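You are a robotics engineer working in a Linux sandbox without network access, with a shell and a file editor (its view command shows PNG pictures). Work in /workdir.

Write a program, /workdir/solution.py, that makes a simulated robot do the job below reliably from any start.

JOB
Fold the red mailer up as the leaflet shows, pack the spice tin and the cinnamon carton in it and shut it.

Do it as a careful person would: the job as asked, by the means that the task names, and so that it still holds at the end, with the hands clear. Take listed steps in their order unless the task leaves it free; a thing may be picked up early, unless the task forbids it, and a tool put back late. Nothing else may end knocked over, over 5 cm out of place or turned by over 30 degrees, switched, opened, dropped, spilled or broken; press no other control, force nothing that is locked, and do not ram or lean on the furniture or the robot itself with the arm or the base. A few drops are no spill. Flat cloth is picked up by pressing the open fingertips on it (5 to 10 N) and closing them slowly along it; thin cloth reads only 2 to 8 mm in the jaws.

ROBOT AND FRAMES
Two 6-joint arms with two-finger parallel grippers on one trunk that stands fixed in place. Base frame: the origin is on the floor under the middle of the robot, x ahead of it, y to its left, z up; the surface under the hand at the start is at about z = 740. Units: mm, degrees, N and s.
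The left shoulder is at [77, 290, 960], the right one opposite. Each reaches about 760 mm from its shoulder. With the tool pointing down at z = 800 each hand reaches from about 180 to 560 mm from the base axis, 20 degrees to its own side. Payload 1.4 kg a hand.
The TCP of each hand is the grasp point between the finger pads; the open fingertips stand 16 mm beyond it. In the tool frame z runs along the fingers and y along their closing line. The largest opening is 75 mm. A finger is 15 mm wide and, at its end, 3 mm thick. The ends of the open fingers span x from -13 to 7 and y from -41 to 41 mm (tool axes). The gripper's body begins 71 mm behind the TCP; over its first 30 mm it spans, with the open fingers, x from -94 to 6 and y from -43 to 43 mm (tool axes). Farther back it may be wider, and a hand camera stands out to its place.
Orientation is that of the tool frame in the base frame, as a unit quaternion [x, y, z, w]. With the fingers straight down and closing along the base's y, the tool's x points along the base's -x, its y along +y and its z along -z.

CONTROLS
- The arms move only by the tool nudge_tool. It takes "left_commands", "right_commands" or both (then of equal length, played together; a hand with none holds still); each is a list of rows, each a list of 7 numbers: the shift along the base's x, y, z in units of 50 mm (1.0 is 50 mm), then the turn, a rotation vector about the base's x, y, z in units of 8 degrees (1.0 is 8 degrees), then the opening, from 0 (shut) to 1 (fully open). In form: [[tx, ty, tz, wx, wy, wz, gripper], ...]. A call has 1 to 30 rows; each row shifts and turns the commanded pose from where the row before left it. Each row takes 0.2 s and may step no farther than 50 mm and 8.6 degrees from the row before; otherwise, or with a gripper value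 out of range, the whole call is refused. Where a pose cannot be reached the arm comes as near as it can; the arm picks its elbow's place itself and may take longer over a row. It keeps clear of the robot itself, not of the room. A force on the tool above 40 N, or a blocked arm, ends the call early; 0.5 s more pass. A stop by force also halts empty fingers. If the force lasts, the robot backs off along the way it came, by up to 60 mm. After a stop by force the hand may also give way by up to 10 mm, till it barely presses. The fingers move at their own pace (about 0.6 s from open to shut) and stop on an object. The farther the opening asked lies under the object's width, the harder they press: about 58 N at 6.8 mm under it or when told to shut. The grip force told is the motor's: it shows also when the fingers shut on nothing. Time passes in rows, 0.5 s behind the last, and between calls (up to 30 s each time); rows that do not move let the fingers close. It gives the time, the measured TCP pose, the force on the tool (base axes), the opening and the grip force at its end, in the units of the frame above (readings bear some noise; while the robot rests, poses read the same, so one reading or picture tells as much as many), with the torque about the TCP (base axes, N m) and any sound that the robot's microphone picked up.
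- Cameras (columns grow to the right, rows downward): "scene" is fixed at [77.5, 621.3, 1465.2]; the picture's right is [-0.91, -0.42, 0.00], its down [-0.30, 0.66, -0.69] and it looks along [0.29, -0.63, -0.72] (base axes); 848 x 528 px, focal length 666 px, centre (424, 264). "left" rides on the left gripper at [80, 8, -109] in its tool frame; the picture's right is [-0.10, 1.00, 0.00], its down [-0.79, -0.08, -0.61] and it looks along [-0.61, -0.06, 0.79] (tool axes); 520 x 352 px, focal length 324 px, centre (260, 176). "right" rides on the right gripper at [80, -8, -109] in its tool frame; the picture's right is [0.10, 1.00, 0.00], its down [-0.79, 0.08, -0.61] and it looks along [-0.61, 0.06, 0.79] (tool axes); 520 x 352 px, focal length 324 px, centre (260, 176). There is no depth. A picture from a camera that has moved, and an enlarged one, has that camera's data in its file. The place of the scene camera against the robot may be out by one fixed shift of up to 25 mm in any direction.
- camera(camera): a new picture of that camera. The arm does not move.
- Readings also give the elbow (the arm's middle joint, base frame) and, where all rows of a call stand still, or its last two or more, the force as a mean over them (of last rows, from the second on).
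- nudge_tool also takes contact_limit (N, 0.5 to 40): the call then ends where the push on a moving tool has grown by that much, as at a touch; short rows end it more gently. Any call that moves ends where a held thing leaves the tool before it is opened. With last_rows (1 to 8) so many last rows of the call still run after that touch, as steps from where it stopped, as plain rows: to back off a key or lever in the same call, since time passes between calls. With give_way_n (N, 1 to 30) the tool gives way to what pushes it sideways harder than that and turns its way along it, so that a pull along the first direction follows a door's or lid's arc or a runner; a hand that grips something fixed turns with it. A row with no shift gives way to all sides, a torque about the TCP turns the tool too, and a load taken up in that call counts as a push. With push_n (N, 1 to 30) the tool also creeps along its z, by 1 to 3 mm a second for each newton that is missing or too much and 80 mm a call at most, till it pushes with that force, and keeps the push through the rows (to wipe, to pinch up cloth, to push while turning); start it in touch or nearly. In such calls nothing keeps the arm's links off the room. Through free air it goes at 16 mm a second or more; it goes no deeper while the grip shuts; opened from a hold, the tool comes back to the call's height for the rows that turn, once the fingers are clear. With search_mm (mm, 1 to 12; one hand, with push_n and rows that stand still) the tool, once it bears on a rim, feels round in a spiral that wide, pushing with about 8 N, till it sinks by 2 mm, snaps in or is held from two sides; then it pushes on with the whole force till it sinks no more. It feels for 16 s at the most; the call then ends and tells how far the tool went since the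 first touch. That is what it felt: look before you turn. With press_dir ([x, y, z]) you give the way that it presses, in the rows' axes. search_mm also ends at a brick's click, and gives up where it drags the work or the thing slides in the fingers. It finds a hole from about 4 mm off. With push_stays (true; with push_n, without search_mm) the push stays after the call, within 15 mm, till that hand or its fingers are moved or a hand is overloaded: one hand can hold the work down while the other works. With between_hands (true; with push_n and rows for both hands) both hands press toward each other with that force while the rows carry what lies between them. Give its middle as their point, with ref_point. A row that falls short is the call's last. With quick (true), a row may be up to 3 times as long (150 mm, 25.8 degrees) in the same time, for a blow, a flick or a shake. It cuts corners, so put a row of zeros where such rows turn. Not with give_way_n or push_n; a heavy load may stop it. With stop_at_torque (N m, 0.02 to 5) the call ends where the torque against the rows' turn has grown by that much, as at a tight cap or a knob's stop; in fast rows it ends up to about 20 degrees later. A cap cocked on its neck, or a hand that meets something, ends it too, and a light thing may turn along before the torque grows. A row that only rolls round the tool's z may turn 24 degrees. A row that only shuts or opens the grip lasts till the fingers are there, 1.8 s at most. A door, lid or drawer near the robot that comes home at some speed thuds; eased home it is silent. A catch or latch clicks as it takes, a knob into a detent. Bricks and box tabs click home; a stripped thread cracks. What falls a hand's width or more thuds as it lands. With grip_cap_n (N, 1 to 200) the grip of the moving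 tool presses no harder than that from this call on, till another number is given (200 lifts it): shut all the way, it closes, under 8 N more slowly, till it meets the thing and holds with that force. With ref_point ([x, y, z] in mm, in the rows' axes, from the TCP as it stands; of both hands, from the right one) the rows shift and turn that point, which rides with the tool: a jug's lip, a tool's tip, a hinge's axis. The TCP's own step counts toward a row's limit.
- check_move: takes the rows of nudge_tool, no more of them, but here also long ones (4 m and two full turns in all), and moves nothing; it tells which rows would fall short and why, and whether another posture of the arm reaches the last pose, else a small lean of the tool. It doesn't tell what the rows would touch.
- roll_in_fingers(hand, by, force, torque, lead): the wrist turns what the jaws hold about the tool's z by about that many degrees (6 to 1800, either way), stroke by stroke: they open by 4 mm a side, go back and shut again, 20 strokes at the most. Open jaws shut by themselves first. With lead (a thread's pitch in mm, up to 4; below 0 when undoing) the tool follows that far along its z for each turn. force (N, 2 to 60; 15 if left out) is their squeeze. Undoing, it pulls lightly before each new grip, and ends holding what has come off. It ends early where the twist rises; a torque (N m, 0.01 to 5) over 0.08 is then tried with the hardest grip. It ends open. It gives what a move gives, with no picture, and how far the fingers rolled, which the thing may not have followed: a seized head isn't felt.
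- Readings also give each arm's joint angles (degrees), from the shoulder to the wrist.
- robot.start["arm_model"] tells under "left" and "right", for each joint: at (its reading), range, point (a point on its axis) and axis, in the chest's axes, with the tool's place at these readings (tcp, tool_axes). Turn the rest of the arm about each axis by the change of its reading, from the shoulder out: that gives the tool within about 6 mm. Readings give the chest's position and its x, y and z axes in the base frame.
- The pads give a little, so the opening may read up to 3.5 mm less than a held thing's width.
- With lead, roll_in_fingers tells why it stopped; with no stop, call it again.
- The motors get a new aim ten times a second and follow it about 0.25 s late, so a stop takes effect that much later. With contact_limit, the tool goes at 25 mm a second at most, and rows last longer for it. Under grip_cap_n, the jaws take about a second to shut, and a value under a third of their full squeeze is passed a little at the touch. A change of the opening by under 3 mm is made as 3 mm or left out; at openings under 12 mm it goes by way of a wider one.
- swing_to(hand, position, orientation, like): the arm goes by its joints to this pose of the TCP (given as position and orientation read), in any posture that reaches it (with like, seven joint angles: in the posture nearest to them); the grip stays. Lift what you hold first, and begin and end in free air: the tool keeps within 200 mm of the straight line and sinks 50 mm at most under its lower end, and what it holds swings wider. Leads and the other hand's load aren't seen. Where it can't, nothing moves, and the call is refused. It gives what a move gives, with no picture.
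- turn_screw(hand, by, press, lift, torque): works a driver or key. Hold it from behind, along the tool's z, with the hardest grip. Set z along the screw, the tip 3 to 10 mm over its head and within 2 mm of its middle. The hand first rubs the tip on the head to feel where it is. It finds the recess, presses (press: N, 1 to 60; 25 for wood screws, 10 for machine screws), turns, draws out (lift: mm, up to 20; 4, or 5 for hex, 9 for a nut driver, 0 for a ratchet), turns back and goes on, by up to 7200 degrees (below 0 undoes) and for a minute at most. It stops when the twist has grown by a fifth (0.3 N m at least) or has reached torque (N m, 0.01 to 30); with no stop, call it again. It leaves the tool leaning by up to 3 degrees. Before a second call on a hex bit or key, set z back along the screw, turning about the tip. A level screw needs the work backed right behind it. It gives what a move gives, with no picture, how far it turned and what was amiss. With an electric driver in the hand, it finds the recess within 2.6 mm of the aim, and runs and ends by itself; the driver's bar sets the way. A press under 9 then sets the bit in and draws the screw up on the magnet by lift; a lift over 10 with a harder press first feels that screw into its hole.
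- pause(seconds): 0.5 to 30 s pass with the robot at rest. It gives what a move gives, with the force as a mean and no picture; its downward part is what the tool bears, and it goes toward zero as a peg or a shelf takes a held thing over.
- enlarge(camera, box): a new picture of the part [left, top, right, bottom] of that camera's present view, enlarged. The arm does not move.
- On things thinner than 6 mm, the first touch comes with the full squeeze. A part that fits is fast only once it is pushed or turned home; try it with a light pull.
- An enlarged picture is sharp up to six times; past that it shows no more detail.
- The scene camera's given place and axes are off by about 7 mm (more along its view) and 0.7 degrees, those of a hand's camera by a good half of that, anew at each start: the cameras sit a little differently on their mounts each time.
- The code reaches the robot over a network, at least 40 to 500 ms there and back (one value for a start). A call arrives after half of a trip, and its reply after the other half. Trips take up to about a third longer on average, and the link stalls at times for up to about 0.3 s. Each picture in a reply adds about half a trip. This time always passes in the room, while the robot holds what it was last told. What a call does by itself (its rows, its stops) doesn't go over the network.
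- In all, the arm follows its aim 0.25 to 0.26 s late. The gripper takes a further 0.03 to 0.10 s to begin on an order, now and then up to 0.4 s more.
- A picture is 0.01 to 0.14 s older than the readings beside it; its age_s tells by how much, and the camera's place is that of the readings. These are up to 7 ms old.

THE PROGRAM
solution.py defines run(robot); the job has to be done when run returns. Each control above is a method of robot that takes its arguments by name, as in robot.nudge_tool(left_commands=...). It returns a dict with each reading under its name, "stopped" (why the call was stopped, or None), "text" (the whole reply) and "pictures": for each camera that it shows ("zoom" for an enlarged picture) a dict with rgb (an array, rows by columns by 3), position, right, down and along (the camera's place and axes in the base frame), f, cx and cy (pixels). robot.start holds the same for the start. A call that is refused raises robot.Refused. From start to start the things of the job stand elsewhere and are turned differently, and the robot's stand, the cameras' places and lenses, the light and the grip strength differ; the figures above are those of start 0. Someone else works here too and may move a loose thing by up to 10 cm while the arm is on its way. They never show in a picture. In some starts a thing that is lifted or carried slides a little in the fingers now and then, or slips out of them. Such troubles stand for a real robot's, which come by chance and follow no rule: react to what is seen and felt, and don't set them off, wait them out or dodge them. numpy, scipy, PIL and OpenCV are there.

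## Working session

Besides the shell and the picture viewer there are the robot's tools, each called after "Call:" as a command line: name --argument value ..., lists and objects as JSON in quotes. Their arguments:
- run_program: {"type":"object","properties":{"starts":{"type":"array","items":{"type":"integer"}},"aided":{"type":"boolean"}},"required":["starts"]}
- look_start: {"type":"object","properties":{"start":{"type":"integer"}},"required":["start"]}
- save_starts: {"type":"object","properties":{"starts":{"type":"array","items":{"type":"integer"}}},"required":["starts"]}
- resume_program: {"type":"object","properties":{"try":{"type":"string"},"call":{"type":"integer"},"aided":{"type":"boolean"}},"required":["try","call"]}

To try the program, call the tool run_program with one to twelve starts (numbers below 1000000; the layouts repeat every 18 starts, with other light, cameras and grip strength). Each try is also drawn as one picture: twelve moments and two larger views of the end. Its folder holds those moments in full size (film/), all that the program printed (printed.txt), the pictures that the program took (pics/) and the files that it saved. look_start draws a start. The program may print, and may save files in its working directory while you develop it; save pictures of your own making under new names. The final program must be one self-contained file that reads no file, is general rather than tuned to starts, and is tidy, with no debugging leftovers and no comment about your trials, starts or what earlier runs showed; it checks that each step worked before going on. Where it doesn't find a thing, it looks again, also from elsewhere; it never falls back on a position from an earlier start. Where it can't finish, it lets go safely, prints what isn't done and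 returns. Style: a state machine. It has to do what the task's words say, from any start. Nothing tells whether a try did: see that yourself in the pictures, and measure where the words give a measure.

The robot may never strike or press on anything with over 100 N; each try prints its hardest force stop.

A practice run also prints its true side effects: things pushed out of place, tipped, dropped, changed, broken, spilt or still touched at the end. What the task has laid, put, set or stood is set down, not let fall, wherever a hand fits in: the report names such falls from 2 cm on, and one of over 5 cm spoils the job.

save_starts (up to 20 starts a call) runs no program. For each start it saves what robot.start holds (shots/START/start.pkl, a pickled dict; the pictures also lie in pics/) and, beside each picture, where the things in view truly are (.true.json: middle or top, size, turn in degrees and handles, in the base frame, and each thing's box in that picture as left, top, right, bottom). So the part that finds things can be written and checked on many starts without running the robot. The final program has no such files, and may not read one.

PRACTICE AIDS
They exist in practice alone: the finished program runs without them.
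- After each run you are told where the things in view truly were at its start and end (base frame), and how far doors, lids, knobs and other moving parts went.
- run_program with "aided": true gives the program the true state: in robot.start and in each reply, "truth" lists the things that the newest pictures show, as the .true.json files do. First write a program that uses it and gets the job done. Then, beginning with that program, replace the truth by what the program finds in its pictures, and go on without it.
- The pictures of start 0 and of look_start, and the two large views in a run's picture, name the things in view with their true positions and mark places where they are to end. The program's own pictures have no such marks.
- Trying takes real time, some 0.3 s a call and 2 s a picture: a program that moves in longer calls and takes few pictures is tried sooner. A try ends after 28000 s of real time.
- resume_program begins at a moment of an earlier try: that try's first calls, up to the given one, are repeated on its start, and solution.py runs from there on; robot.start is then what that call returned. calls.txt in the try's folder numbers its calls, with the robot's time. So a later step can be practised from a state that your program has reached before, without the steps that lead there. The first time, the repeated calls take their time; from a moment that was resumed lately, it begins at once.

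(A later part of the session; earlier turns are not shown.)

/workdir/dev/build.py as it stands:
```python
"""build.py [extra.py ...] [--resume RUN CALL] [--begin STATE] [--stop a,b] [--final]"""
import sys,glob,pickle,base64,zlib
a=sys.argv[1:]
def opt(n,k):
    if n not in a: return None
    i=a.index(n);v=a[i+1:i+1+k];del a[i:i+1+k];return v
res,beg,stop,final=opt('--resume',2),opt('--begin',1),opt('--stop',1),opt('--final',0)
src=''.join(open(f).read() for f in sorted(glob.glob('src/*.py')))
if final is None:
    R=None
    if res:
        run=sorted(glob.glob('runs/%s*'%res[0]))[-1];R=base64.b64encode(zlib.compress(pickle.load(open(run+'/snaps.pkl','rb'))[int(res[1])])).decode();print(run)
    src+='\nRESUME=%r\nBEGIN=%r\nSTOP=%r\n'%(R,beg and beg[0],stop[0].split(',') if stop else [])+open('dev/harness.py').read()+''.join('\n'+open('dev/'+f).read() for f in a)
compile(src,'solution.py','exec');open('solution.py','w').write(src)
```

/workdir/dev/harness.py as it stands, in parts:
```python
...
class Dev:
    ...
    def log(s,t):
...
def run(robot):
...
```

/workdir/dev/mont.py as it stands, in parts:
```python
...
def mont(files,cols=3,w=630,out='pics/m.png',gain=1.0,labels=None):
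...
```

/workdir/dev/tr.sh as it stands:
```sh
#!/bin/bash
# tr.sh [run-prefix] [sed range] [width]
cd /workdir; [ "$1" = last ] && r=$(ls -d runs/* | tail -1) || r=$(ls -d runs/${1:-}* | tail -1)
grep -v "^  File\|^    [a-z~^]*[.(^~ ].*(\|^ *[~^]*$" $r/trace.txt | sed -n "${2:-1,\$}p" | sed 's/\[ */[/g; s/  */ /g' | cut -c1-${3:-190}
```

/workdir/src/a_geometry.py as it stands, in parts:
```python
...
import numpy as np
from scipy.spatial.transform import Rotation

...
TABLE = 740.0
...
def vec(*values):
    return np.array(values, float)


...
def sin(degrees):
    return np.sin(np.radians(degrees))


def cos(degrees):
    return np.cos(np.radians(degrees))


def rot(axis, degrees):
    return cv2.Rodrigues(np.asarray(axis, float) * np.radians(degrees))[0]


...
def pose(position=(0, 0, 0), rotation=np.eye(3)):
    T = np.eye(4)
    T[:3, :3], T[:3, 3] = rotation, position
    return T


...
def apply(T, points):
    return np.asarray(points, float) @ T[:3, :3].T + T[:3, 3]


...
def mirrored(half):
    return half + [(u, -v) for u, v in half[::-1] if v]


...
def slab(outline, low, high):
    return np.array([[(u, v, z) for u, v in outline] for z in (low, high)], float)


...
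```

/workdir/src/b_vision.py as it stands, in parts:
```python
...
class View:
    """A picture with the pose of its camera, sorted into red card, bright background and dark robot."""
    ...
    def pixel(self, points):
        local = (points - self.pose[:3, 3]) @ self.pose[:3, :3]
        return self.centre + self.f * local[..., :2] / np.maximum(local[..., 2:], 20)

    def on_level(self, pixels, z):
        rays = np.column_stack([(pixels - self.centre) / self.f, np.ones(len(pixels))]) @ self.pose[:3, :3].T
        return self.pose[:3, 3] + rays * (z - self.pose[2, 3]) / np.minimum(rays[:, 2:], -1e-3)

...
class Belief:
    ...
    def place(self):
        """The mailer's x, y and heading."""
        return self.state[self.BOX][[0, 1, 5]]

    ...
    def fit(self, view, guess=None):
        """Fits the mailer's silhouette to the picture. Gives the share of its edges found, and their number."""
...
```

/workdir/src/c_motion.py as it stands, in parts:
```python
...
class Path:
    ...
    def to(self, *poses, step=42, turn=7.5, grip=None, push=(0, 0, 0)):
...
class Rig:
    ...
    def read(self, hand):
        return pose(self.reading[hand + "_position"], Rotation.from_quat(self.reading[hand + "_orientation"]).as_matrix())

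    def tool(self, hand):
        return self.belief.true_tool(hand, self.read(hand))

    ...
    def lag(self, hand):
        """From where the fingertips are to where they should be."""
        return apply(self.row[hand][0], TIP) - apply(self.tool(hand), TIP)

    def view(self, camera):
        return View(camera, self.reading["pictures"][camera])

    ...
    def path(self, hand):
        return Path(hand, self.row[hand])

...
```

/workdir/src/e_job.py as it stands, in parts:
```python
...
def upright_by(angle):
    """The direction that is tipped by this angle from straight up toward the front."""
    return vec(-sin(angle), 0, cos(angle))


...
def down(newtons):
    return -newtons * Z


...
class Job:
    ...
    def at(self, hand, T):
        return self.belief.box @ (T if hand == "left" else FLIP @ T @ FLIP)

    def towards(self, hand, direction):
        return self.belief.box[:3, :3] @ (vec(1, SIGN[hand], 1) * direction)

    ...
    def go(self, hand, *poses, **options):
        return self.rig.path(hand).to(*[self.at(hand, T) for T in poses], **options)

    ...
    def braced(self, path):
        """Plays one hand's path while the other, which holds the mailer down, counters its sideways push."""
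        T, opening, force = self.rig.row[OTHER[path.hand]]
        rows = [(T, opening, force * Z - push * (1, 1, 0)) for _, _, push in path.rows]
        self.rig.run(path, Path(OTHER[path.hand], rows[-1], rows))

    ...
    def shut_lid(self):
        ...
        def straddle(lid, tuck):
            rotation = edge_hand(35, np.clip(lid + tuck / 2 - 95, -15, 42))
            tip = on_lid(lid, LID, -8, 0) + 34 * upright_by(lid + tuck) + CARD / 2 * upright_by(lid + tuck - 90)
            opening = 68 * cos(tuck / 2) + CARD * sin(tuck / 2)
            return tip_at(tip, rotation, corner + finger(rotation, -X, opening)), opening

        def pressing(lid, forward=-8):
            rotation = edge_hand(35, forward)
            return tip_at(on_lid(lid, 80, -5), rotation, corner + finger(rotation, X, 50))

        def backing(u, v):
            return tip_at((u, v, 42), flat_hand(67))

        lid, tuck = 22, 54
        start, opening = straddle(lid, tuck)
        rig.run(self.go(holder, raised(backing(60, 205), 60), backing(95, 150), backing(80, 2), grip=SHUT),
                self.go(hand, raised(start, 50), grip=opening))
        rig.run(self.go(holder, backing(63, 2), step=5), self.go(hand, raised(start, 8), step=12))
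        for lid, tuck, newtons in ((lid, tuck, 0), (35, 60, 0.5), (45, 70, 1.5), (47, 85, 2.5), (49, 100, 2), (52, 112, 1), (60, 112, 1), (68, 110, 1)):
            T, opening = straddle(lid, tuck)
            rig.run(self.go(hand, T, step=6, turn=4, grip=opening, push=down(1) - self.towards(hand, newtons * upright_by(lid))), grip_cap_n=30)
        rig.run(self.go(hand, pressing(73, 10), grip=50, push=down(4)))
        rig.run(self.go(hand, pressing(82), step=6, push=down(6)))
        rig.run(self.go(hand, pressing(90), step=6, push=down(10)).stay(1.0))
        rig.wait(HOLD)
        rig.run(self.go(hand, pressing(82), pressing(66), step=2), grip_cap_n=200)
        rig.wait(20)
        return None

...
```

Call:
resume_program --try "055_start0" --call 182 --aided true

```text
start 0: the program ran to its end; ended at 516 s after 16 calls; force stops 0; side effects: parcel lid is still touched; parcel flap is still touched; parcel back is still touched; picture: runs/058_start0/film.png
truly, at the start (base frame, mm): red mailer middle [329.0, -13.0, 741.0], turned -80.0 degrees; spice tin middle [394.0, 370.0, 750.0], turned -121.0 degrees; red mailer inside top [333.0, -12.0, 743.0], turned -80.0 degrees; cinnamon carton middle [460.0, -387.0, 750.0], turned -71.0 degrees; red mailer left outer wall middle [307.0, 116.0, 741.0], turned to -0.0 degrees (shut 90.0, open 0.0); red mailer left wall top middle [301.0, 152.0, 741.0], turned to 0.0 degrees (shut 90.0, open 0.0); red mailer left inner wall middle [295.0, 186.0, 741.0], turned to 0.0 degrees (shut 90.0, open 0.0); red mailer left back ear middle [398.0, 122.0, 741.0], turned to 0.0 degrees (shut 90.0, open 0.0); red mailer left front ear middle [220.0, 92.0, 741.0], turned to -0.0 degrees (shut 90.0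, open 0.0); red mailer right outer wall middle [351.0, -142.0, 741.0], turned to -0.0 degrees (shut 90.0, open 0.0); red mailer right front ear middle [260.0, -148.0, 741.0], turned to -0.0 degrees (shut 90.0, open 0.0); red mailer right wall top middle [357.0, -177.0, 741.0], turned to 0.0 degrees (shut 90.0, open 0.0); red mailer right inner wall middle [363.0, -212.0, 741.0], turned to 0.0 degrees (shut 90.0, open 0.0); red mailer front wall middle [239.0, -28.0, 741.0], turned to 0.0 degrees (shut 90.0, open 0.0); red mailer back wall middle [420.0, 2.0, 741.0], turned to -0.0 degrees (shut 90.0, open 0.0); red mailer right back ear middle [438.0, -117.0, 741.0], turned to 0.0 degrees (shut 90.0, open 0.0)
truly, at the end (base frame, mm): red mailer middle [403.0, 0.0, 742.0], turned -89.0 degrees; spice tin middle [394.0, 370.0, 750.0], turned -121.0 degrees; red mailer back wall middle [461.0, 1.0, 774.0], turned to 91.1 degrees (shut 90.0, open 0.0); red mailer tuck flap middle [329.0, -2.0, 843.0], turned to 44.0 degrees (shut 90.0, open 0.0); red mailer lid middle [408.0, 0.0, 830.0], turned to 65.0 degrees (shut 90.0, open 0.0); red mailer front wall middle [344.0, -1.0, 774.0], turned to 90.6 degrees (shut 90.0, open 0.0); red mailer right lid wing middle [400.0, -85.0, 808.0], turned to 95.9 degrees (shut 90.0, open 0.0); red mailer right inner wall middle [405.0, -91.0, 776.0], turned to 97.4 degrees (shut 90.0, open 0.0); red mailer right outer wall middle [405.0, -99.0, 774.0], turned to 89.6 degrees (shut 90.0, open 0.0); red mailer right wall top middle [405.0, -95.0, 807.0], turned to 81.9 degrees (shut 90.0, open 0.0); red mailer left lid wing middle [396.0, 84.0, 808.0], turned to 95.9 degrees (shut 90.0, open 0.0); red mailer left wall top middle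 [401.0, 95.0, 807.0], turned to 82.8 degrees (shut 90.0, open 0.0); red mailer left outer wall middle [401.0, 98.0, 774.0], turned to 89.6 degrees (shut 90.0, open 0.0); leaflet middle [731.0, 0.0, 873.0], turned -90.0 degrees
truly, parts that move: red mailer left outer wall turns from 90 (shut) to 0 (open) degrees: -0 at the start, -0 to 89.6 on the way, 89.6 at the end; red mailer left wall top turns from 90 (shut) to 0 (open) degrees: 0 at the start, 0 to 82.8 on the way, 82.8 at the end; red mailer left inner wall turns from 90 (shut) to 0 (open) degrees: 0 at the start, 0 to 0 on the way, 0 at the end; red mailer left back ear turns from 90 (shut) to 0 (open) degrees: 0 at the start, 0 to 0 on the way, 0 at the end; red mailer left front ear turns from 90 (shut) to 0 (open) degrees: -0 at the start, -0 to -0 on the way, -0 at the end; red mailer right outer wall turns from 90 (shut) to 0 (open) degrees: -0 at the start, -0 to 89.6 on the way, 89.6 at the end; red mailer right front ear turns from 90 (shut) to 0 (open) degrees: -0 at the start, -0 to -0 on the way, -0 at the end; red mailer right wall top turns from 90 (shut) to 0 (open) degrees: 0 at the start, 0 to 81.9 on the way, 81.9 at the end
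```

```bash
cd /workdir; dev/tr.sh last '1,200' 150
```

```text
--- shut_lid @182
183 467.9 shut_lid l:[15 -12 228] lag[-1 1 -2] F[1 -1 1] w62 r:[79 -2 38] lag[1 0 4] F[5 0 -3] w0 [402 -1 741 1 t0] BW=91 carton[460 -387 750 -71 0] F
184 469.4 shut_lid l:[12 -12 183] lag[2 1 2] F[7 -4 3] w62 r:[64 -3 36] lag[-1 1 6] F[5 0 -2] w0 [401 -1 741 1 t0] 
185 470.6 shut_lid l:[10 -11 176] lag[4 0 0] F[4 -2 2] w62 [401 -1 741 1 t0] TF=57
186 472.5 shut_lid l:[-12 -12 152] lag[1 1 1] F[7 -3 2] w62 [401 -1 741 1 t0] lid=33 TF=66
187 474.3 shut_lid l:[-24 -12 133] lag[-1 1 -4] F[3 -1 2] w57 [401 -1 741 1 t0] lid=44 TF=70
188 475.6 shut_lid l:[-28 -11 120] lag[4 -1 2] F[2 -2 1] w52 [401 -1 741 1 t0] lid=52 TF=74
189 477.0 shut_lid l:[-32 -11 114] lag[9 -1 3] F[3 -2 3] w47 [402 -1 741 1 t0] lid=58 TF=77
190 478.8 shut_lid l:[-37 -11 106] lag[14 0 5] F[0 -1 2] w40 [404 -2 741 1 t0] lid=62 TF=81
191 480.2 shut_lid l:[-42 -11 92] lag[13 0 8] F[0 -2 2] w40 [404 -2 741 1 t0] lid=71
192 481.5 shut_lid l:[-44 -11 82] lag[12 0 5] F[0 -1 2] w40 [404 -2 741 1 t0] lid=76
193 482.9 shut_lid l:[-47 -10 85] lag[5 2 5] F[-4 2 1] w50 [404 -1 741 1 t0] TF=54
194 484.4 shut_lid l:[-48 -9 79] lag[3 1 6] F[-6 2 4] w50 [404 0 741 1 t0] lid=86 TF=51
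195 486.5 shut_lid l:[-48 -9 76] lag[3 1 -2] F[0 1 14] w49 [404 0 741 1 t0] TF=38
196 491.3 pause [404 0 741 1 t0] 
197 495.6 shut_lid l:[-40 -12 106] lag[2 4 0] F[-1 0 -1] w50 [403 0 741 1 t0] lid=66 TF=41
198 516.4 pause [403 0 742 1 t0] lid=65 TF=44
--- end @198
```

```bash
cd /workdir; python3 - <<'E'
s=open('src/e_job.py').read()
a=s.index("        for lid, tuck, newtons in ((lid, tuck, 0), (35, 60");b=s.index("        rig.run(self.go(hand, pressing(73, 10)")
s=s[:a]+'''        rest, extra, backed = tuck, np.zeros(3), rig.tool(holder)[:3, 3]
        for lid, tuck in ((lid, tuck), (33, 62), (42, 72), (45, 84), (47, 96), (50, 110), (59, 110), (68, 108)):
            T, opening = straddle(lid, tuck)
            push = -self.towards(hand, (tuck - rest) / 12 * upright_by(lid + 5))
            for _ in range(4):
                given = pose((rig.tool(holder)[:3, 3] - backed) * X)
                self.braced(rig.path(hand).to(given @ self.at(hand, T), step=6, turn=4, grip=opening, push=push + extra))
                if np.linalg.norm(rig.lag(hand)) < 3.5:
                    break
                extra = extra + 0.2 * rig.lag(hand)
            DEV.log(f"{lid} {tuck} push {push} extra {extra}")
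'''+s[b:]
s=s.replace("        rig.run(self.go(hand, pressing(73, 10), grip=50, push=down(4)))\n","        self.braced(self.go(hand, pressing(73, 10), grip=50, push=down(4)))\n")
open('src/e_job.py','w').write(s)
E
python3 dev/build.py --resume 055 182
```

```text
runs/055_start0
```

Call:
resume_program --try "055_start0" --call 182 --aided true

```text
start 0: the program ran to its end; ended at 523 s after 23 calls; force stops 0; side effects: none; picture: runs/059_start0/film.png
truly, at the start (base frame, mm): red mailer middle [329.0, -13.0, 741.0], turned -80.0 degrees; spice tin middle [394.0, 370.0, 750.0], turned -121.0 degrees; red mailer inside top [333.0, -12.0, 743.0], turned -80.0 degrees; cinnamon carton middle [460.0, -387.0, 750.0], turned -71.0 degrees; red mailer left outer wall middle [307.0, 116.0, 741.0], turned to -0.0 degrees (shut 90.0, open 0.0); red mailer left wall top middle [301.0, 152.0, 741.0], turned to 0.0 degrees (shut 90.0, open 0.0); red mailer left inner wall middle [295.0, 186.0, 741.0], turned to 0.0 degrees (shut 90.0, open 0.0); red mailer left back ear middle [398.0, 122.0, 741.0], turned to 0.0 degrees (shut 90.0, open 0.0); red mailer left front ear middle [220.0, 92.0, 741.0], turned to -0.0 degrees (shut 90.0, open 0.0); red mailer right outer wall middle [351.0, -142.0, 741.0], turned to -0.0 degrees (shut 90.0, open 0.0); red mailer right front ear middle [260.0, -148.0, 741.0], turned to -0.0 degrees (shut 90.0, open 0.0); red mailer right wall top middle [357.0, -177.0, 741.0], turned to 0.0 degrees (shut 90.0, open 0.0); red mailer right inner wall middle [363.0, -212.0, 741.0], turned to 0.0 degrees (shut 90.0, open 0.0); red mailer front wall middle [239.0, -28.0, 741.0], turned to 0.0 degrees (shut 90.0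, open 0.0); red mailer back wall middle [420.0, 2.0, 741.0], turned to -0.0 degrees (shut 90.0, open 0.0); red mailer right back ear middle [438.0, -117.0, 741.0], turned to 0.0 degrees (shut 90.0, open 0.0)
truly, at the end (base frame, mm): red mailer middle [394.0, 2.0, 741.0], turned -89.0 degrees; spice tin middle [394.0, 370.0, 750.0], turned -121.0 degrees; red mailer inside top [398.0, 2.0, 743.0], turned -89.0 degrees; red mailer back wall middle [452.0, 3.0, 774.0], turned to 90.9 degrees (shut 90.0, open 0.0); red mailer lid middle [394.0, 2.0, 804.0], turned to 91.4 degrees (shut 90.0, open 0.0); red mailer tuck flap middle [337.0, 1.0, 773.0], turned to 88.2 degrees (shut 90.0, open 0.0); red mailer front wall middle [334.0, 1.0, 774.0], turned to 89.4 degrees (shut 90.0, open 0.0); red mailer right inner wall middle [395.0, -90.0, 775.0], turned to 97.3 degrees (shut 90.0, open 0.0); red mailer right wall top middle [396.0, -93.0, 807.0], turned to 82.0 degrees (shut 90.0, open 0.0); red mailer right outer wall middle [396.0, -97.0, 774.0], turned to 89.6 degrees (shut 90.0, open 0.0); red mailer left wall top middle [392.0, 97.0, 807.0], turned to 82.8 degrees (shut 90.0, open 0.0); red mailer left lid wing middle [393.0, 86.0, 780.0], turned to 95.9 degrees (shut 90.0, open 0.0); red mailer left inner wall middle [392.0, 93.0, 775.0], turned to 96.5 degrees (shut 90.0, open 0.0); red mailer left outer wall middle [392.0, 100.0, 774.0], turned to 89.6 degrees (shut 90.0, open 0.0); leaflet middle [731.0, 0.0, 873.0], turned -90.0 degrees
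truly, parts that move: red mailer left outer wall turns from 90 (shut) to 0 (open) degrees: -0 at the start, -0 to 89.6 on the way, 89.6 at the end; red mailer left wall top turns from 90 (shut) to 0 (open) degrees: 0 at the start, 0 to 82.8 on the way, 82.8 at the end; red mailer left inner wall turns from 90 (shut) to 0 (open) degrees: 0 at the start, 0 to 96.5 on the way, 96.5 at the end; red mailer left back ear turns from 90 (shut) to 0 (open) degrees: 0 at the start, 0 to 0 on the way, 0 at the end; red mailer left front ear turns from 90 (shut) to 0 (open) degrees: -0 at the start, -0 to -0 on the way, -0 at the end; red mailer right outer wall turns from 90 (shut) to 0 (open) degrees: -0 at the start, -0 to 89.6 on the way, 89.6 at the end; red mailer right front ear turns from 90 (shut) to 0 (open) degrees: -0 at the start, -0 to -0 on the way, -0 at the end; red mailer right wall top turns from 90 (shut) to 0 (open) degrees: 0 at the start, 0 to 82 on the way, 82 at the end
```

```bash
cd /workdir; dev/tr.sh last '3,200' 150
```

```text
184 469.4 shut_lid l:[12 -12 184] lag[2 1 1] F[2 -1 1] w62 r:[64 -3 37] lag[-1 1 5] F[6 0 -3] w0 [401 -1 741 1 t0] 
185 470.6 shut_lid l:[11 -12 178] lag[3 1 -2] F[3 -1 1] w62 r:[64 -3 37] lag[-1 1 5] F[4 0 -2] w0 [401 -1 741 1 t0] 
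186 471.6 shut_lid l:[12 -12 177] lag[2 0 -1] F[7 -4 3] w62 r:[63 -4 37] lag[0 2 5] F[6 0 -4] w0 [400 -2 741 1 t0] TF=56
22 54 push [-0. -0. -0.] extra [0.6 0.2 -0.4]
187 473.5 shut_lid l:[-7 -11 156] lag[-1 0 -1] F[4 -3 2] w59 r:[63 -3 37] lag[0 1 5] F[1 0 -2] w0 [400 -1 741 1 t0] lid=31 TF=66
33 62 push [0.4 0. -0.5] extra [0.6 0.2 -0.4]
188 475.3 shut_lid l:[-19 -11 137] lag[-3 0 -4] F[5 -3 3] w56 r:[63 -3 37] lag[0 1 5] F[4 0 -3] w0 [400 -1 741 1 t0] lid=39 TF=75
189 476.2 shut_lid l:[-21 -12 137] lag[-2 1 -3] F[4 -2 2] w56 r:[63 -3 37] lag[0 1 5] F[2 0 -2] w0 [400 -1 741 1 t0] 
190 477.2 shut_lid l:[-21 -11 136] lag[-2 0 -2] F[1 -1 2] w56 r:[63 -3 37] lag[0 1 5] F[6 0 -5] w0 [400 -1 741 1 t0] 
42 72 push [1.1 0. -1. ] extra [-0.5 0.3 -1.7]
191 478.3 shut_lid l:[-26 -10 125] lag[2 -1 0] F[2 -1 3] w52 r:[62 -3 37] lag[1 1 5] F[-1 0 -1] w0 [400 -1 741 1 t0] lid=48 TF=78
45 84 push [1.9 0. -1.6] extra [-0.5 0.3 -1.7]
192 479.5 shut_lid l:[-31 -9 115] lag[7 -2 5] F[1 -3 2] w48 r:[62 -3 37] lag[1 1 5] F[1 -1 -2] w0 [400 -1 741 1 t0] lid=55 TF=81
193 480.4 shut_lid l:[-30 -9 117] lag[6 -2 4] F[3 -4 1] w48 r:[62 -2 37] lag[1 0 5] F[3 -1 -1] w0 [400 -1 741 1 t0] 
194 481.4 shut_lid l:[-28 -9 120] lag[4 -2 1] F[-3 1 0] w48 r:[61 -1 37] lag[2 -1 5] F[3 -1 -2] w0 [399 -1 741 2 t0] lid=53 TF=83
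195 482.3 shut_lid l:[-27 -9 121] lag[1 -2 0] F[-4 1 2] w48 r:[61 0 37] lag[2 -2 5] F[6 -2 -1] w0 [399 -1 741 2 t0] TF=84
47 96 push [2.8 0.1 -2.2] extra [2.9 -0.8 0.2]
196 484.1 shut_lid l:[-25 -10 118] lag[0 -2 -4] F[-1 -2 3] w43 r:[61 0 37] lag[2 -2 5] F[6 -2 0] w0 [399 -1 741 2 t0] TF=103
197 485.1 shut_lid l:[-25 -10 117] lag[0 -2 -3] F[-6 3 2] w43 r:[61 0 38] lag[2 -2 4] F[6 -2 -2] w0 [399 -1 741 2 t0] 
50 110 push [3.8 0.1 -2.7] extra [2.9 -1.2 -0.5]
198 486.5 shut_lid l:[-31 -10 103] lag[-1 -2 -2] F[-1 -3 3] w43 r:[61 0 38] lag[2 -2 4] F[8 -2 -1] w0 [399 -1 741 2 t0] lid=63 TF=106
59 110 push [4.2 0.1 -2. ] extra [2.9 -1.2 -0.5]
199 487.8 shut_lid l:[-36 -10 89] lag[-1 -2 -2] F[-3 -1 2] w43 r:[60 1 38] lag[3 -3 4] F[5 -4 1] w0 [399 0 741 2 t0] lid=72
68 108 push [4.3 0.1 -1.3] extra [2.9 -1.2 -0.5]
200 489.4 shut_lid l:[-39 -7 88] lag[-3 -1 1] F[-2 2 2] w50 r:[64 -2 40] lag[-1 0 2] F[5 1 -2] w0 [395 0 741 1 t0] lid=70 TF=103
201 490.7 shut_lid l:[-42 -7 78] lag[-2 -2 7] F[-1 1 3] w50 [395 0 741 1 t0] lid=86 TF=93
202 492.9 shut_lid l:[-44 -7 70] lag[-1 -1 3] F[2 0 12] w50 [395 1 741 1 t0] lid=91 TF=88
203 497.6 pause [395 1 741 1 t0] 
204 502.0 shut_lid l:[-40 -8 105] lag[2 0 1] F[2 -2 -2] w50 [394 2 741 1 t0] 
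205 522.7 pause [394 2 741 1 t0] 
--- end @205
```

```bash
cd /workdir; python3 - <<'E'
import sys;sys.path.insert(0,'dev')
from mont import mont
mont([f'shots/{n}/pics/000_scene.png' for n in (1,4,12,13,16,17)],cols=3,w=640)
import json,numpy as np
for n in range(18):
    tr={t['name']:t for c in('scene','left','right') for t in json.load(open(f'shots/{n}/pics/000_{c}.true.json'))['things']}
    print(n,*[f"{k.split()[-1]} {tr[k]['centre'][0]:.0f},{tr[k]['centre'][1]:.0f},{(tr[k]['yaw']+90*(k=='red mailer')+90)%180-90:.0f}" for k in('red mailer','spice tin','cinnamon carton','leaflet') if k in tr],sep=' | ')
E
```

```text
0 | mailer 329,-13,10 | tin 394,370,59 | carton 460,-387,-71
1 | mailer 302,-53,-16 | tin 483,158,-15 | carton 423,-343,-88
2 | mailer 276,40,21 | tin 394,360,15 | carton 405,-292,-73
3 | mailer 373,64,-2 | tin 556,281,55 | carton 507,-249,-16
4 | mailer 432,31,11 | tin 591,270,-34 | carton 561,-371,-35
5 | mailer 308,69,-16 | tin 349,380,-50 | carton 338,-305,39
6 | mailer 307,46,-16 | tin 516,295,-72 | carton 410,-252,13
7 | mailer 309,7,-20 | tin 447,278,23 | carton 341,-311,76
8 | mailer 352,-23,35 | tin 304,250,-39 | carton 360,-345,-44
9 | mailer 291,43,-7 | tin 266,325,-16 | carton 524,-256,71
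10 | mailer 279,-103,32 | tin 295,206,-59 | carton 358,-394,-52
11 | mailer 355,101,-9 | tin 597,328,-63 | carton 456,-301,80
12 | mailer 424,91,18 | tin 533,431,7 | carton 651,-188,-6
13 | mailer 464,43,-12 | tin 569,368,35 | carton 623,-241,-68
14 | mailer 305,-51,-20 | tin 480,305,-11 | carton 300,-414,-62
15 | mailer 335,3,-20 | tin 456,318,62 | carton 412,-337,-42
16 | mailer 279,127,34 | tin 430,529,-48 | carton 241,-218,13
17 | mailer 380,-160,-4 | tin 325,228,-57 | carton 441,-566,-82
```

View /workdir/pics/m.png

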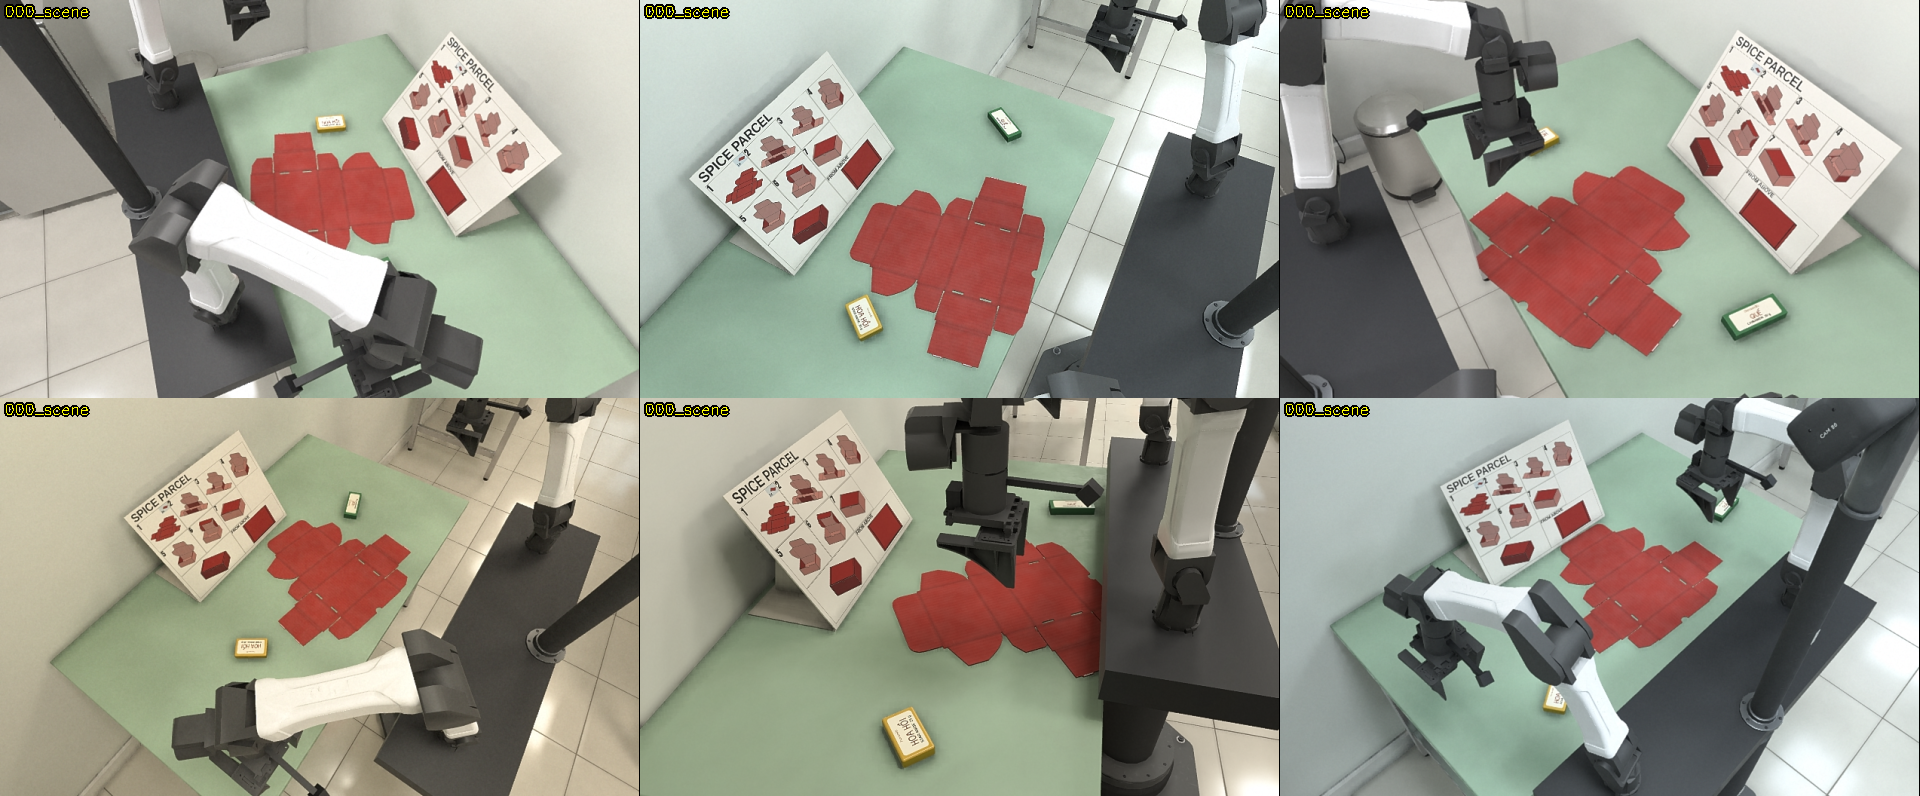

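```bash
cd /workdir; dev/tr.sh 047 '1,200' 175 | sed -n 1,48p; grep -h "click" runs/04*/trace.txt | cut -c1-220 | tail -5
```

```text
--- left_wall @94
 95 250.8 left_wall r:[-61 -59 24] lag[1 1 2] F[0 1 17] w2 [388 12 741 1 t0] BW=65 carton[460 -387 750 -71 0] FW=86 LBE=85 LFE=94 LLW=3 RBE=89 RFE=91 tin[394 370 750 -121 0]
 96 257.6 prop_back l:[70 83 31] lag[9 2 3] F[-5 -1 3] w0 [387 12 741 1 t0] BW=88
 97 259.6 prop_back l:[30 206 73] lag[0 -1 1] F[5 2 -4] w0 [387 12 741 1 t0] 
 98 261.9 roll_wall l:[-26 244 14] lag[4 0 -2] F[1 1 3] w0 r:[-60 -62 33] lag[-1 -1 0] F[0 2 3] w2 [387 11 758 1 t10] ROW=10
 99 263.5 roll_wall l:[-25 205 12] lag[3 -2 0] F[-1 3 2] w0 [388 10 758 1 t10] LOW=2
100 266.0 roll_wall r:[-60 -60 24] lag[-1 2 2] F[-4 -4 21] w2 [389 10 741 1 t0] LIW=7 LOW=16 LWT=8 ROW=1
101 269.8 roll_wall l:[-26 110 86] lag[4 4 -3] F[3 2 -1] w58 [389 10 741 1 t0] BW=87 LBE=90 LOW=90
102 271.7 roll_wall l:[-25 85 74] lag[3 -2 2] F[0 7 6] w58 [389 10 741 1 t0] LBE=93 LIW=13 LWT=34
103 274.0 roll_wall l:[-25 79 49] lag[3 -4 6] F[0 2 -2] w58 [389 10 741 1 t0] LIW=11 LWT=85
104 275.5 roll_wall l:[-24 80 38] lag[2 -2 2] F[-3 2 4] w46 [389 10 741 1 t0] LBE=90 LIW=25 LWT=98
105 277.3 roll_wall l:[-24 87 29] lag[2 -2 -1] F[-4 3 3] w27 [389 10 741 1 t0] LFE=91 LIW=56
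106 279.8 roll_wall l:[-23 96 30] lag[1 -2 -5] F[1 -4 5] w10 [389 10 742 1 t0] LFE=90 LIW=109 LWT=70
107 281.7 roll_wall l:[-24 96 28] lag[2 0 -2] F[-4 3 15] w9 [389 10 741 1 t0] LWT=72
108 283.4 roll_wall l:[-24 96 28] lag[2 1 -1] F[-4 8 14] w11 <heard:click, click> [390 10 741 1 t0] LIW=101 LWT=80
109 285.2 roll_wall l:[-24 98 28] lag[2 0 0] F[-2 8 13] w15 [390 10 741 1 t0] LIW=91 LWT=89
110 286.7 roll_wall l:[-24 99 27] lag[2 0 1] F[0 7 12] w19 [390 10 741 1 t0] 
111 289.9 roll_wall l:[-23 95 110] lag[1 1 0] F[0 -1 -1] w36 [390 10 742 1 t0] LIW=97 LWT=83
--- right_wall @111
112 296.7 hold_front l:[-61 58 25] lag[1 0 1] F[-1 0 21] w2 [389 10 742 1 t1] 
113 299.9 release_front r:[-59 -58 106] lag[-2 0 0] F[2 0 -2] w40 [390 10 742 1 t1] 
114 304.3 roll_wall l:[-60 63 33] lag[-1 1 0] F[2 -2 2] w2 r:[-22 -243 9] lag[0 -1 3] F[0 0 2] w0 [389 12 759 1 t10] 
115 306.1 roll_wall r:[-23 -202 11] lag[1 -1 1] F[0 -1 0] w0 [389 12 759 1 t10] ROW=2
116 308.5 roll_wall l:[-61 58 25] lag[1 0 1] F[-1 1 19] w2 [390 11 742 1 t1] RIW=8 ROW=15 RWT=8
117 312.2 roll_wall r:[-23 -112 85] lag[1 -1 -2] F[0 -1 0] w58 [391 12 742 2 t1] RIW=6 ROW=90
118 314.2 roll_wall r:[-23 -85 71] lag[1 1 5] F[-1 -4 5] w58 [391 12 742 2 t1] RIW=13 RWT=39
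119 316.4 roll_wall r:[-23 -80 48] lag[1 5 7] F[-1 0 0] w58 [391 12 742 2 t0] RIW=11 RWT=89
120 317.9 roll_wall r:[-22 -80 37] lag[0 2 3] F[-3 -2 3] w46 [391 12 742 2 t0] RIW=26 RWT=99
121 320.3 roll_wall r:[-21 -88 29] lag[-1 3 0] F[-3 -5 4] w22 [391 12 742 2 t0] RFE=90 RIW=63 RWT=98
122 322.9 roll_wall r:[-21 -96 29] lag[-1 2 -4] F[2 5 5] w10 [391 11 742 2 t1] RIW=109 RWT=70
123 324.8 roll_wall r:[-22 -96 26] lag[0 1 0] F[-2 -2 16] w9 [391 11 741 1 t0] RIW=105 RWT=75
124 326.6 roll_wall r:[-22 -96 26] lag[0 -1 0] F[-3 -8 14] w10 <heard:click, click> [391 11 741 1 t0] RIW=99 RWT=81
125 328.3 roll_wall r:[-22 -97 26] lag[0 -1 2] F[-2 -9 13] w15 [391 11 741 1 t0] RIW=91 RWT=90
126 329.9 roll_wall r:[-22 -99 25] lag[0 0 4] F[-4 -11 13] w20 [391 12 741 1 t0] 
127 333.1 roll_wall r:[-20 -94 108] lag[-2 -2 2] F[-4 -2 -1] w36 [391 12 744 1 t3] FW=89 RIW=98 RWT=82
128 336.0 release_front l:[-58 59 107] lag[-3 -1 -1] F[0 1 -3] w40 [390 12 741 1 t0] 
129 339.4 look_over l:[-2 214 159] lag[2 1 1] F[-4 -1 -1] w0 r:[0 -215 156] lag[0 0 4] F[-3 -1 -2] w0 [390 12 741 1 t0] 
130 0.0 camera left 
131 0.0 camera right 
 fit 0.85/98 [391.8 5.3 1.5] f=90 b=89 lfe=90 lbe=90 lw=3 lo=90 lt=90 li=90 rfe=90 rbe=90 ro=90 rt=90 ri=90
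 fit 0.97/90 [391.8 4.4 1.4] f=90 b=89 lfe=90 lbe=90 lw=3 lo=90 lt=90 li=90 rfe=90 rbe=90 ro=90 rt=90 ri=90
--- end @131
108 283.4 roll_wall l:[-24  96  28] lag[ 2  1 -1] F[-4  8 14] w11 <heard:click, click> [390 10 741 1 t0] LIW=101 LWT=80
124 326.6 roll_wall r:[-22 -96  26] lag[ 0 -1  0] F[-3 -8 14] w10 <heard:click, click> [391 11 741 1 t0] RIW=99 RWT=81
```

```bash
cd /workdir; dev/tr.sh 046 '1,200' 165 | grep -v "camera " | sed -n 1,75p
```

```text
--- crease_back @39
 40 89.9 bend_back l:[137 174 85] lag[-142 44 75] F[-9 -2 0] w0 r:[-12 -186 3] lag[8 -25 157] F[-1 -1 21] w74 [407 4 742 0 t0] BW=67 carton[460 -387 750 -71 0] LLW=2
 41 96.2 bend_back l:[9 66 36] lag[128 109 51] F[3 0 19] w0 r:[-10 -186 3] lag[2 2 2] F[-6 -1 20] w74 [407 4 741 0 t0] BW=143 LBE=-11 LLW=22 RBE=-11
 42 102.9 pause [407 4 741 0 t0] BW=150 LBE=-32 RBE=-34
 43 106.7 bend_back l:[86 183 49] lag[-71 -111 -19] F[-4 -1 1] w0 r:[-12 -185 3] lag[4 0 3] F[-3 -4 22] w74 [407 4 742 0 t0] BW=88 LBE=-11 RBE=-15
 44 109.1 bend_back l:[58 209 128] lag[28 -24 -78] F[3 1 -1] w0 r:[-8 -183 66] lag[0 -2 -61] F[-2 0 -2] w75 [407 4 741 0 t0] 
 45 112.9 look_over l:[-1 213 159] lag[61 -3 -29] F[6 -2 0] w0 r:[0 -216 159] lag[-8 31 -94] F[-2 -1 -1] w0 [407 4 741 0 t0] 
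 fit 0.89/145 [407.8 -3.9 -0.2] b=88 lbe=-9 lw=22 rbe=-12
 fit 0.82/120 [408.6 -2.9 -0.1] b=89 lbe=-9 lw=22 rbe=-15
--- lean_back @47
 48 118.0 take_wing l:[38 149 170] lag[-38 66 -11] F[-3 0 -1] w75 r:[-20 -186 4] lag[20 -30 156] F[0 -3 15] w75 [407 4 742 0 t0] 
 49 121.2 take_wing l:[54 107 132] lag[-14 43 37] F[1 1 2] w2 [407 4 742 0 t0] LLW=20
 50 126.4 lean_back l:[92 109 115] lag[-38 -2 16] F[6 0 0] w75 [407 4 742 0 t0] BW=75 LLW=3
 51 128.3 leave_wing l:[31 188 151] lag[61 -80 -33] F[5 -1 -1] w75 [407 4 742 0 t0] 
 52 130.3 lean_back r:[-19 -183 65] lag[-1 -2 -60] F[1 0 -2] w75 [407 4 742 0 t0] 
 53 132.5 look_over l:[-1 214 160] lag[28 -27 -8] F[-4 1 -1] w0 r:[2 -217 159] lag[-22 32 -94] F[-1 -2 -1] w0 [407 4 742 0 t0] 
 fit 0.85/130 [408.7 -3.6 -0.1] b=76 lbe=-9 lw=2 rbe=-15
 fit 0.82/140 [409.1 -2.7 -0.1] b=76 lbe=-10 lw=2 rbe=-15
--- raise_front @55
 56 137.5 raise_front r:[-16 -58 2] lag[16 -157 158] F[-2 -3 26] w0 [407 4 741 0 t0] 
 57 139.5 prise l:[-93 60 64] lag[93 155 96] F[1 -1 2] w75 [407 4 741 0 t0] 
 fit 0.99/96 [410. -2.4 -0.3] b=76 lbe=-10 lw=2 rbe=-15
 59 141.0 prise l:[-94 60 15] lag[0 -4 49] F[2 0 1] w75 [407 5 741 0 t0] 
 60 145.2 prise l:[-87 58 15] lag[-5 -2 0] F[-4 1 12] w63 [407 5 741 0 t0] FW=23
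 61 147.1 prise l:[-96 57 12] lag[12 -4 3] F[3 -1 7] w75 [407 5 741 0 t0] FW=5
 62 151.5 prise l:[-86 58 20] lag[-4 -5 -9] F[-4 2 11] w59 [407 5 741 0 t0] FW=36
 63 153.3 prise l:[-96 54 15] lag[14 -2 4] F[2 -2 6] w75 [407 5 741 0 t0] FW=13
 64 155.0 prise l:[-92 55 65] lag[3 -3 -52] F[2 -1 0] w75 [407 5 741 0 t0] 
 fit 0.99/97 [409.6 -2. -0.3] f=14 b=76 lbe=-10 lw=2 rbe=-15
 66 162.3 raise_front l:[-13 60 77] lag[-79 -5 -12] F[-6 1 1] w75 r:[-22 -58 -2] lag[7 2 8] F[6 -4 26] w0 [410 6 741 -2 t0] FW=106
 67 164.3 raise_front l:[-12 60 77] lag[-11 -2 -7] F[-6 1 0] w75 r:[-22 -58 -2] lag[7 2 8] F[6 -4 25] w0 [410 6 741 -2 t0] 
 68 166.7 raise_front l:[-68 54 28] lag[45 4 42] F[-3 2 1] w66 r:[-15 -57 3] lag[0 1 3] F[-2 -2 24] w0 [410 6 741 -2 t0] FW=58
 69 169.2 raise_front r:[-18 -54 94] lag[3 -2 -88] F[1 0 -2] w0 [410 6 741 -2 t0] 
 70 171.6 raise_front l:[-68 58 21] lag[0 0 6] F[0 -1 3] w2 [406 5 741 -1 t0] FW=70
 71 173.5 raise_front l:[-54 58 22] lag[-13 0 3] F[-3 0 3] w2 r:[0 -215 160] lag[-15 159 -64] F[-3 -1 0] w0 [406 4 741 -1 t0] FW=104
 72 177.3 pause [406 4 741 -1 t0] 
 73 179.6 raise_front l:[-56 61 21] lag[28 -5 4] F[2 0 17] w2 [388 11 742 0 t0] FW=90
 fit 0.75/104 [391.9 2.9 -0.3] f=90 b=77 lbe=-10 lw=2 rbe=-15
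--- right_ears @74
 75 186.9 fold_ears r:[-31 -77 31] lag[48 -143 129] F[2 -2 -2] w0 [388 11 742 0 t0] RFE=129
 76 188.1 fold_ears r:[-41 -64 30] lag[16 -14 1] F[2 -1 -2] w0 [388 11 742 0 t0] RFE=157
 77 192.8 pause [388 11 742 0 t0] 
 78 194.6 fold_ears r:[-10 -186 47] lag[-23 120 -16] F[0 1 0] w0 [388 11 742 0 t0] RFE=91
 79 199.8 fold_ears r:[51 -65 37] lag[-61 -120 13] F[-4 -4 3] w0 [388 11 742 0 t0] BW=64 RBE=152
 80 204.5 pause [388 11 742 0 t0] RBE=154
 81 206.7 fold_ears r:[11 -184 47] lag[33 118 -16] F[-5 2 2] w0 [388 11 742 0 t0] RBE=89
 82 210.5 fold_ears r:[1 -216 158] lag[9 31 -108] F[6 2 1] w0 [388 11 742 0 t0] 
 fit 0.93/154 [390.8 4.9 0.5] f=90 b=66 lbe=-10 lw=2 rfe=88 rbe=88
--- left_ears @83
 84 216.2 hold_front r:[-59 -59 24] lag[58 -158 136] F[-4 -2 20] w2 [388 11 742 0 t0] 
 85 219.2 release_front l:[-58 52 104] lag[-6 2 -78] F[-3 2 -2] w40 [387 12 741 1 t0] FW=92
 86 226.1 fold_ears l:[-37 69 30] lag[-26 -16 76] F[0 1 0] w0 [387 11 741 1 t0] LFE=152
 87 227.1 fold_ears l:[-42 64 30] lag[13 8 1] F[1 1 -2] w0 [387 11 741 1 t0] LFE=162
 88 231.8 pause [387 11 741 1 t0] 
 89 233.6 fold_ears l:[-10 185 49] lag[-24 -119 -18] F[-1 -1 -2] w0 [387 12 741 1 t0] LFE=94
 90 238.9 fold_ears l:[51 64 41] lag[-61 121 9] F[-3 2 5] w0 [387 12 741 1 t0] BW=61 LBE=147
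 91 243.6 pause [388 12 741 1 t0] 
 92 245.8 fold_ears l:[10 185 53] lag[34 -119 -22] F[-4 -2 2] w0 [388 12 741 1 t0] BW=65 LBE=85
 93 249.5 fold_ears l:[-1 214 161] lag[11 -29 -111] F[5 -2 1] w0 [388 12 741 1 t0] 
 fit 0.85/123 [390.5 4. 0.6] f=90 b=66 lfe=88 lbe=88 lw=2 rfe=88 rbe=88
--- left_wall @94
 95 257.0 prop_back l:[69 84 30] lag[-68 132 130] F[-5 0 2] w0 [386 12 741 2 t0] BW=88
 96 258.9 prop_back l:[29 203 73] lag[49 -118 -39] F[5 1 -3] w0 [386 12 741 2 t0] 
 97 261.3 roll_wall l:[-24 244 12] lag[54 -39 62] F[0 1 1] w0 r:[-58 -62 32] lag[0 5 -6] F[3 4 3] w2 [387 11 757 1 t9] ROW=9
 98 262.9 roll_wall l:[-20 206 12] lag[-2 38 0] F[0 4 3] w0 [388 9 757 1 t9] LOW=3 LWT=2
 99 265.3 roll_wall r:[-57 -60 24] lag[-1 -2 8] F[-1 -2 20] w2 [389 9 741 0 t0] LIW=7 LOW=15 LWT=8 ROW=1
100 269.1 roll_wall l:[-25 109 86] lag[3 94 -74] F[3 2 0] w58 [390 9 741 0 t0] BW=87 LBE=90 LOW=90
101 271.1 roll_wall l:[-25 85 74] lag[3 29 9] F[0 6 7] w58 [390 9 741 0 t0] LBE=92 LIW=13 LWT=34
102 273.3 roll_wall l:[-24 79 53] lag[2 4 23] F[-1 2 1] w58 [390 9 741 0 t0] LBE=90 LIW=27 LWT=66
103 275.3 roll_wall l:[-23 80 37] lag[1 -5 18] F[-2 2 3] w44 [390 9 741 0 t0] LIW=62
104 277.1 roll_wall l:[-23 85 30] lag[1 -8 9] F[-3 2 3] w28 [390 9 741 0 t0] LIW=86 LWT=68
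105 279.6 roll_wall l:[-22 97 26] lag[0 -12 2] F[4 -7 1] w9 [390 11 742 1 t0] LFE=90 LIW=113
106 281.0 roll_wall l:[-24 96 25] lag[2 -2 -1] F[-2 3 12] w9 [390 11 741 1 t0] 
107 282.7 roll_wall l:[-24 97 25] lag[2 -2 1] F[-2 8 13] w10 [390 11 741 1 t0] 
108 284.5 roll_wall l:[-24 99 25] lag[2 -2 2] F[-2 10 11] w15 [390 11 741 1 t0] 
```

```bash
cd /workdir; cat dev/w.py; cat > src/b_wares.py <<'E'


# ---------------------------------------------------------------- the tin and the carton

def greenness(rgb):
    return (rgb[..., 1] - rgb[..., 0]) / (rgb[..., 1] + rgb[..., 0] + 14)


def yellowness(rgb):
    return (rgb[..., :2].min(-1) - rgb[..., 2]) / (rgb[..., 1] + rgb[..., 2] + 14)


class Ware:
    """A flat pack with a coloured rim. Its place is x, y and the heading of its long side."""

    THICK = 20.0
    SPOKES = np.array([(cos(a), sin(a)) for a in range(0, 360, 10)]).T

    def __init__(self, name, length, width, chamfer, tint):
        self.name, self.length, self.width, self.tint = name, length, width, tint
        half = [(length / 2, width / 2 - chamfer), (length / 2 - chamfer, width / 2)]
        self.outline = np.array(mirrored(half + [(-u, v) for u, v in half[::-1]]))

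    def solid(self, place, floor=0.0):
        return apply(pose((*place[:2], TABLE + floor), rot(Z, place[2])), slab(self.outline, 0, self.THICK))

    def patches(self, view):
        """The pixels of each patch in the picture that has this pack's colour and about its size."""
        tint = self.tint(view.smooth)
        usual = np.median(tint[view.card < 0])
        mask = (tint > usual + 0.19).astype(np.uint8)
        count, labels, stats, _ = cv2.connectedComponentsWithStats(cv2.morphologyEx(mask, cv2.MORPH_CLOSE, np.ones((5, 5))))
        for label in np.flatnonzero(stats[:, cv2.CC_STAT_AREA] > 40)[1:]:
            pixels = np.argwhere(labels == label)[:, ::-1] + 0.5
            sides = cv2.minAreaRect(np.float32(view.on_level(pixels, TABLE + self.THICK)[:, :2]))[1]
            if 0.45 < max(sides) / self.length < 1.7 and min(sides) > 12:
                yield pixels

    def match(self, view, pixels, floor):
        """The place where the pack's outline fits this patch best, and the mean misfit in mm."""
        middle, sides, heading = cv2.minAreaRect(np.float32(view.on_level(pixels, TABLE + floor + 0.7 * self.THICK)[:, :2]))
        reach = (pixels @ self.SPOKES).max(0)
        scale = np.linalg.norm(vec(*middle, TABLE) - view.pose[:3, 3]) / view.f

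        def misfit(place):
            return scale * ((view.pixel(self.solid(place, floor).reshape(-1, 3)) @ self.SPOKES).max(0) - reach)

        best = min((least_squares(misfit, (*middle, heading + turn), loss="soft_l1") for turn in (0, 90)), key=lambda fit: fit.cost)
        return best.x, abs(best.fun).mean()

    def sight(self, view, floor=0.0):
        """The best match in the picture; with a great misfit the pack is partly hidden."""
        return min((self.match(view, pixels, floor) for pixels in self.patches(view)), key=lambda match: match[1], default=(None, np.inf))


CARTON = Ware("cinnamon carton", 110, 44, 1, greenness)
TIN = Ware("spice tin", 85, 52, 3, yellowness)
E
sed -i 's/^from scipy.spatial.transform import Rotation/from scipy.optimize import least_squares\nfrom scipy.spatial.transform import Rotation/' src/a_geometry.py
cat > /tmp/w1.py <<'E'
import glob,pickle,json,sys
exec(''.join(open(f).read() for f in sorted(glob.glob('/workdir/src/*.py'))))
for n in sorted(map(int,[p.split('/')[-1] for p in glob.glob('/workdir/shots/*')])):
    st=pickle.load(open(f'/workdir/shots/{n}/start.pkl','rb'))
    tr={t['name']:t for c in('scene','left','right') for t in json.load(open(f'/workdir/shots/{n}/pics/000_{c}.true.json'))['things']}
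    out=[]
    for c in('scene','left','right'):
        v=View(c,st['pictures'][c]);vis=[t['name'] for t in json.load(open(f'/workdir/shots/{n}/pics/000_{c}.true.json'))['things']]
        for w in(TIN,CARTON):
            p,m=w.sight(v)
            if p is None:
                if w.name in vis: out.append(f'{c[0]}{w.name[0]}:MISS')
                continue
            t=tr[w.name];out.append(f"{c[0]}{w.name[0]}:{np.hypot(*(p[:2]-t['centre'][:2])):.0f}/{(p[2]-t['yaw']+90)%180-90:.0f}/{m:.1f}")
    print(n,*out)
E
python3 /tmp/w1.py
```

```text
import sys,glob;sys.dont_write_bytecode=True
G={'__name__':'sol'};exec(compile(''.join(open(f).read() for f in sorted(glob.glob('/workdir/src/*.py'))),'src','exec'),G);globals().update({k:v for k,v in G.items() if not k.startswith('__')})
def lim(T):
    r,_,_,a=arm_posture('left',T);m=np.minimum(a-JOINT_LOW,JOINT_HIGH-a)
    return '%4.0f%s'%(r,'R' if r<m.min()-1e-6 else 'abcdef'[m.argmin()])
def table(name,R,z,ys=(-50,50,150,250,350),xs=range(280,621,40)):
    print(name,'z',z,' x:',list(xs))
    for y in ys: print('  y%4d'%y,*[lim(tip_at((x,y,740+z),R)) for x in xs])
0 ss:14/0/1.4 sc:MISS ls:25/-15/6.8 lc:MISS rs:MISS rc:MISS
1 ss:6/7/6.2 sc:MISS ls:24/-13/9.0 lc:MISS rs:MISS rc:MISS
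2 ss:16/-0/0.8 sc:MISS ls:23/2/3.4 lc:MISS rs:MISS rc:MISS
3 ss:52/2/1.5 sc:27/3/1.9 ls:10/-67/13.3 lc:MISS rs:25/-14/11.3 rc:MISS
4 ss:12/0/1.5 sc:23/-2/5.1 ls:6/2/13.4 lc:MISS rs:MISS rc:MISS
5 ss:41/52/7.6 sc:MISS ls:8/1/2.6 lc:MISS rs:MISS rc:MISS
6 ss:8/-5/5.7 sc:15/1/7.8 ls:11/25/11.0 lc:MISS rs:MISS rc:MISS
7 ss:32/-3/2.5 sc:35/2/7.3 ls:10/3/2.3 lc:MISS rs:MISS rc:58/78/30.7
8 ss:9/2/2.2 sc:MISS ls:15/-50/7.0 lc:MISS rs:MISS rc:MISS
9 ss:18/1/2.2 sc:MISS ls:MISS lc:MISS rs:MISS rc:MISS
10 ss:17/-1/5.0 sc:18/-0/7.0 ls:4/-8/4.4 lc:MISS rs:MISS rc:MISS
11 ss:29/-7/6.2 sc:42/-89/23.3 ls:MISS lc:MISS rs:MISS rc:MISS
12 ss:26/43/11.7 sc:25/1/2.3 ls:24/4/0.9 lc:MISS rs:MISS rc:MISS
13 ss:13/-0/1.9 sc:MISS ls:MISS lc:MISS rs:MISS rc:MISS
14 ss:MISS sc:17/-9/7.2 ls:12/-12/7.1 lc:MISS rs:MISS rc:MISS
15 ss:9/-1/1.8 sc:MISS ls:19/2/0.7 lc:MISS rs:MISS rc:MISS
16 ss:23/0/1.6 sc:36/31/7.5 ls:10/0/1.7 lc:MISS rs:MISS rc:MISS
17 ss:20/14/13.1 sc:35/22/21.9 ls:MISS lc:MISS rs:MISS rc:MISS
```

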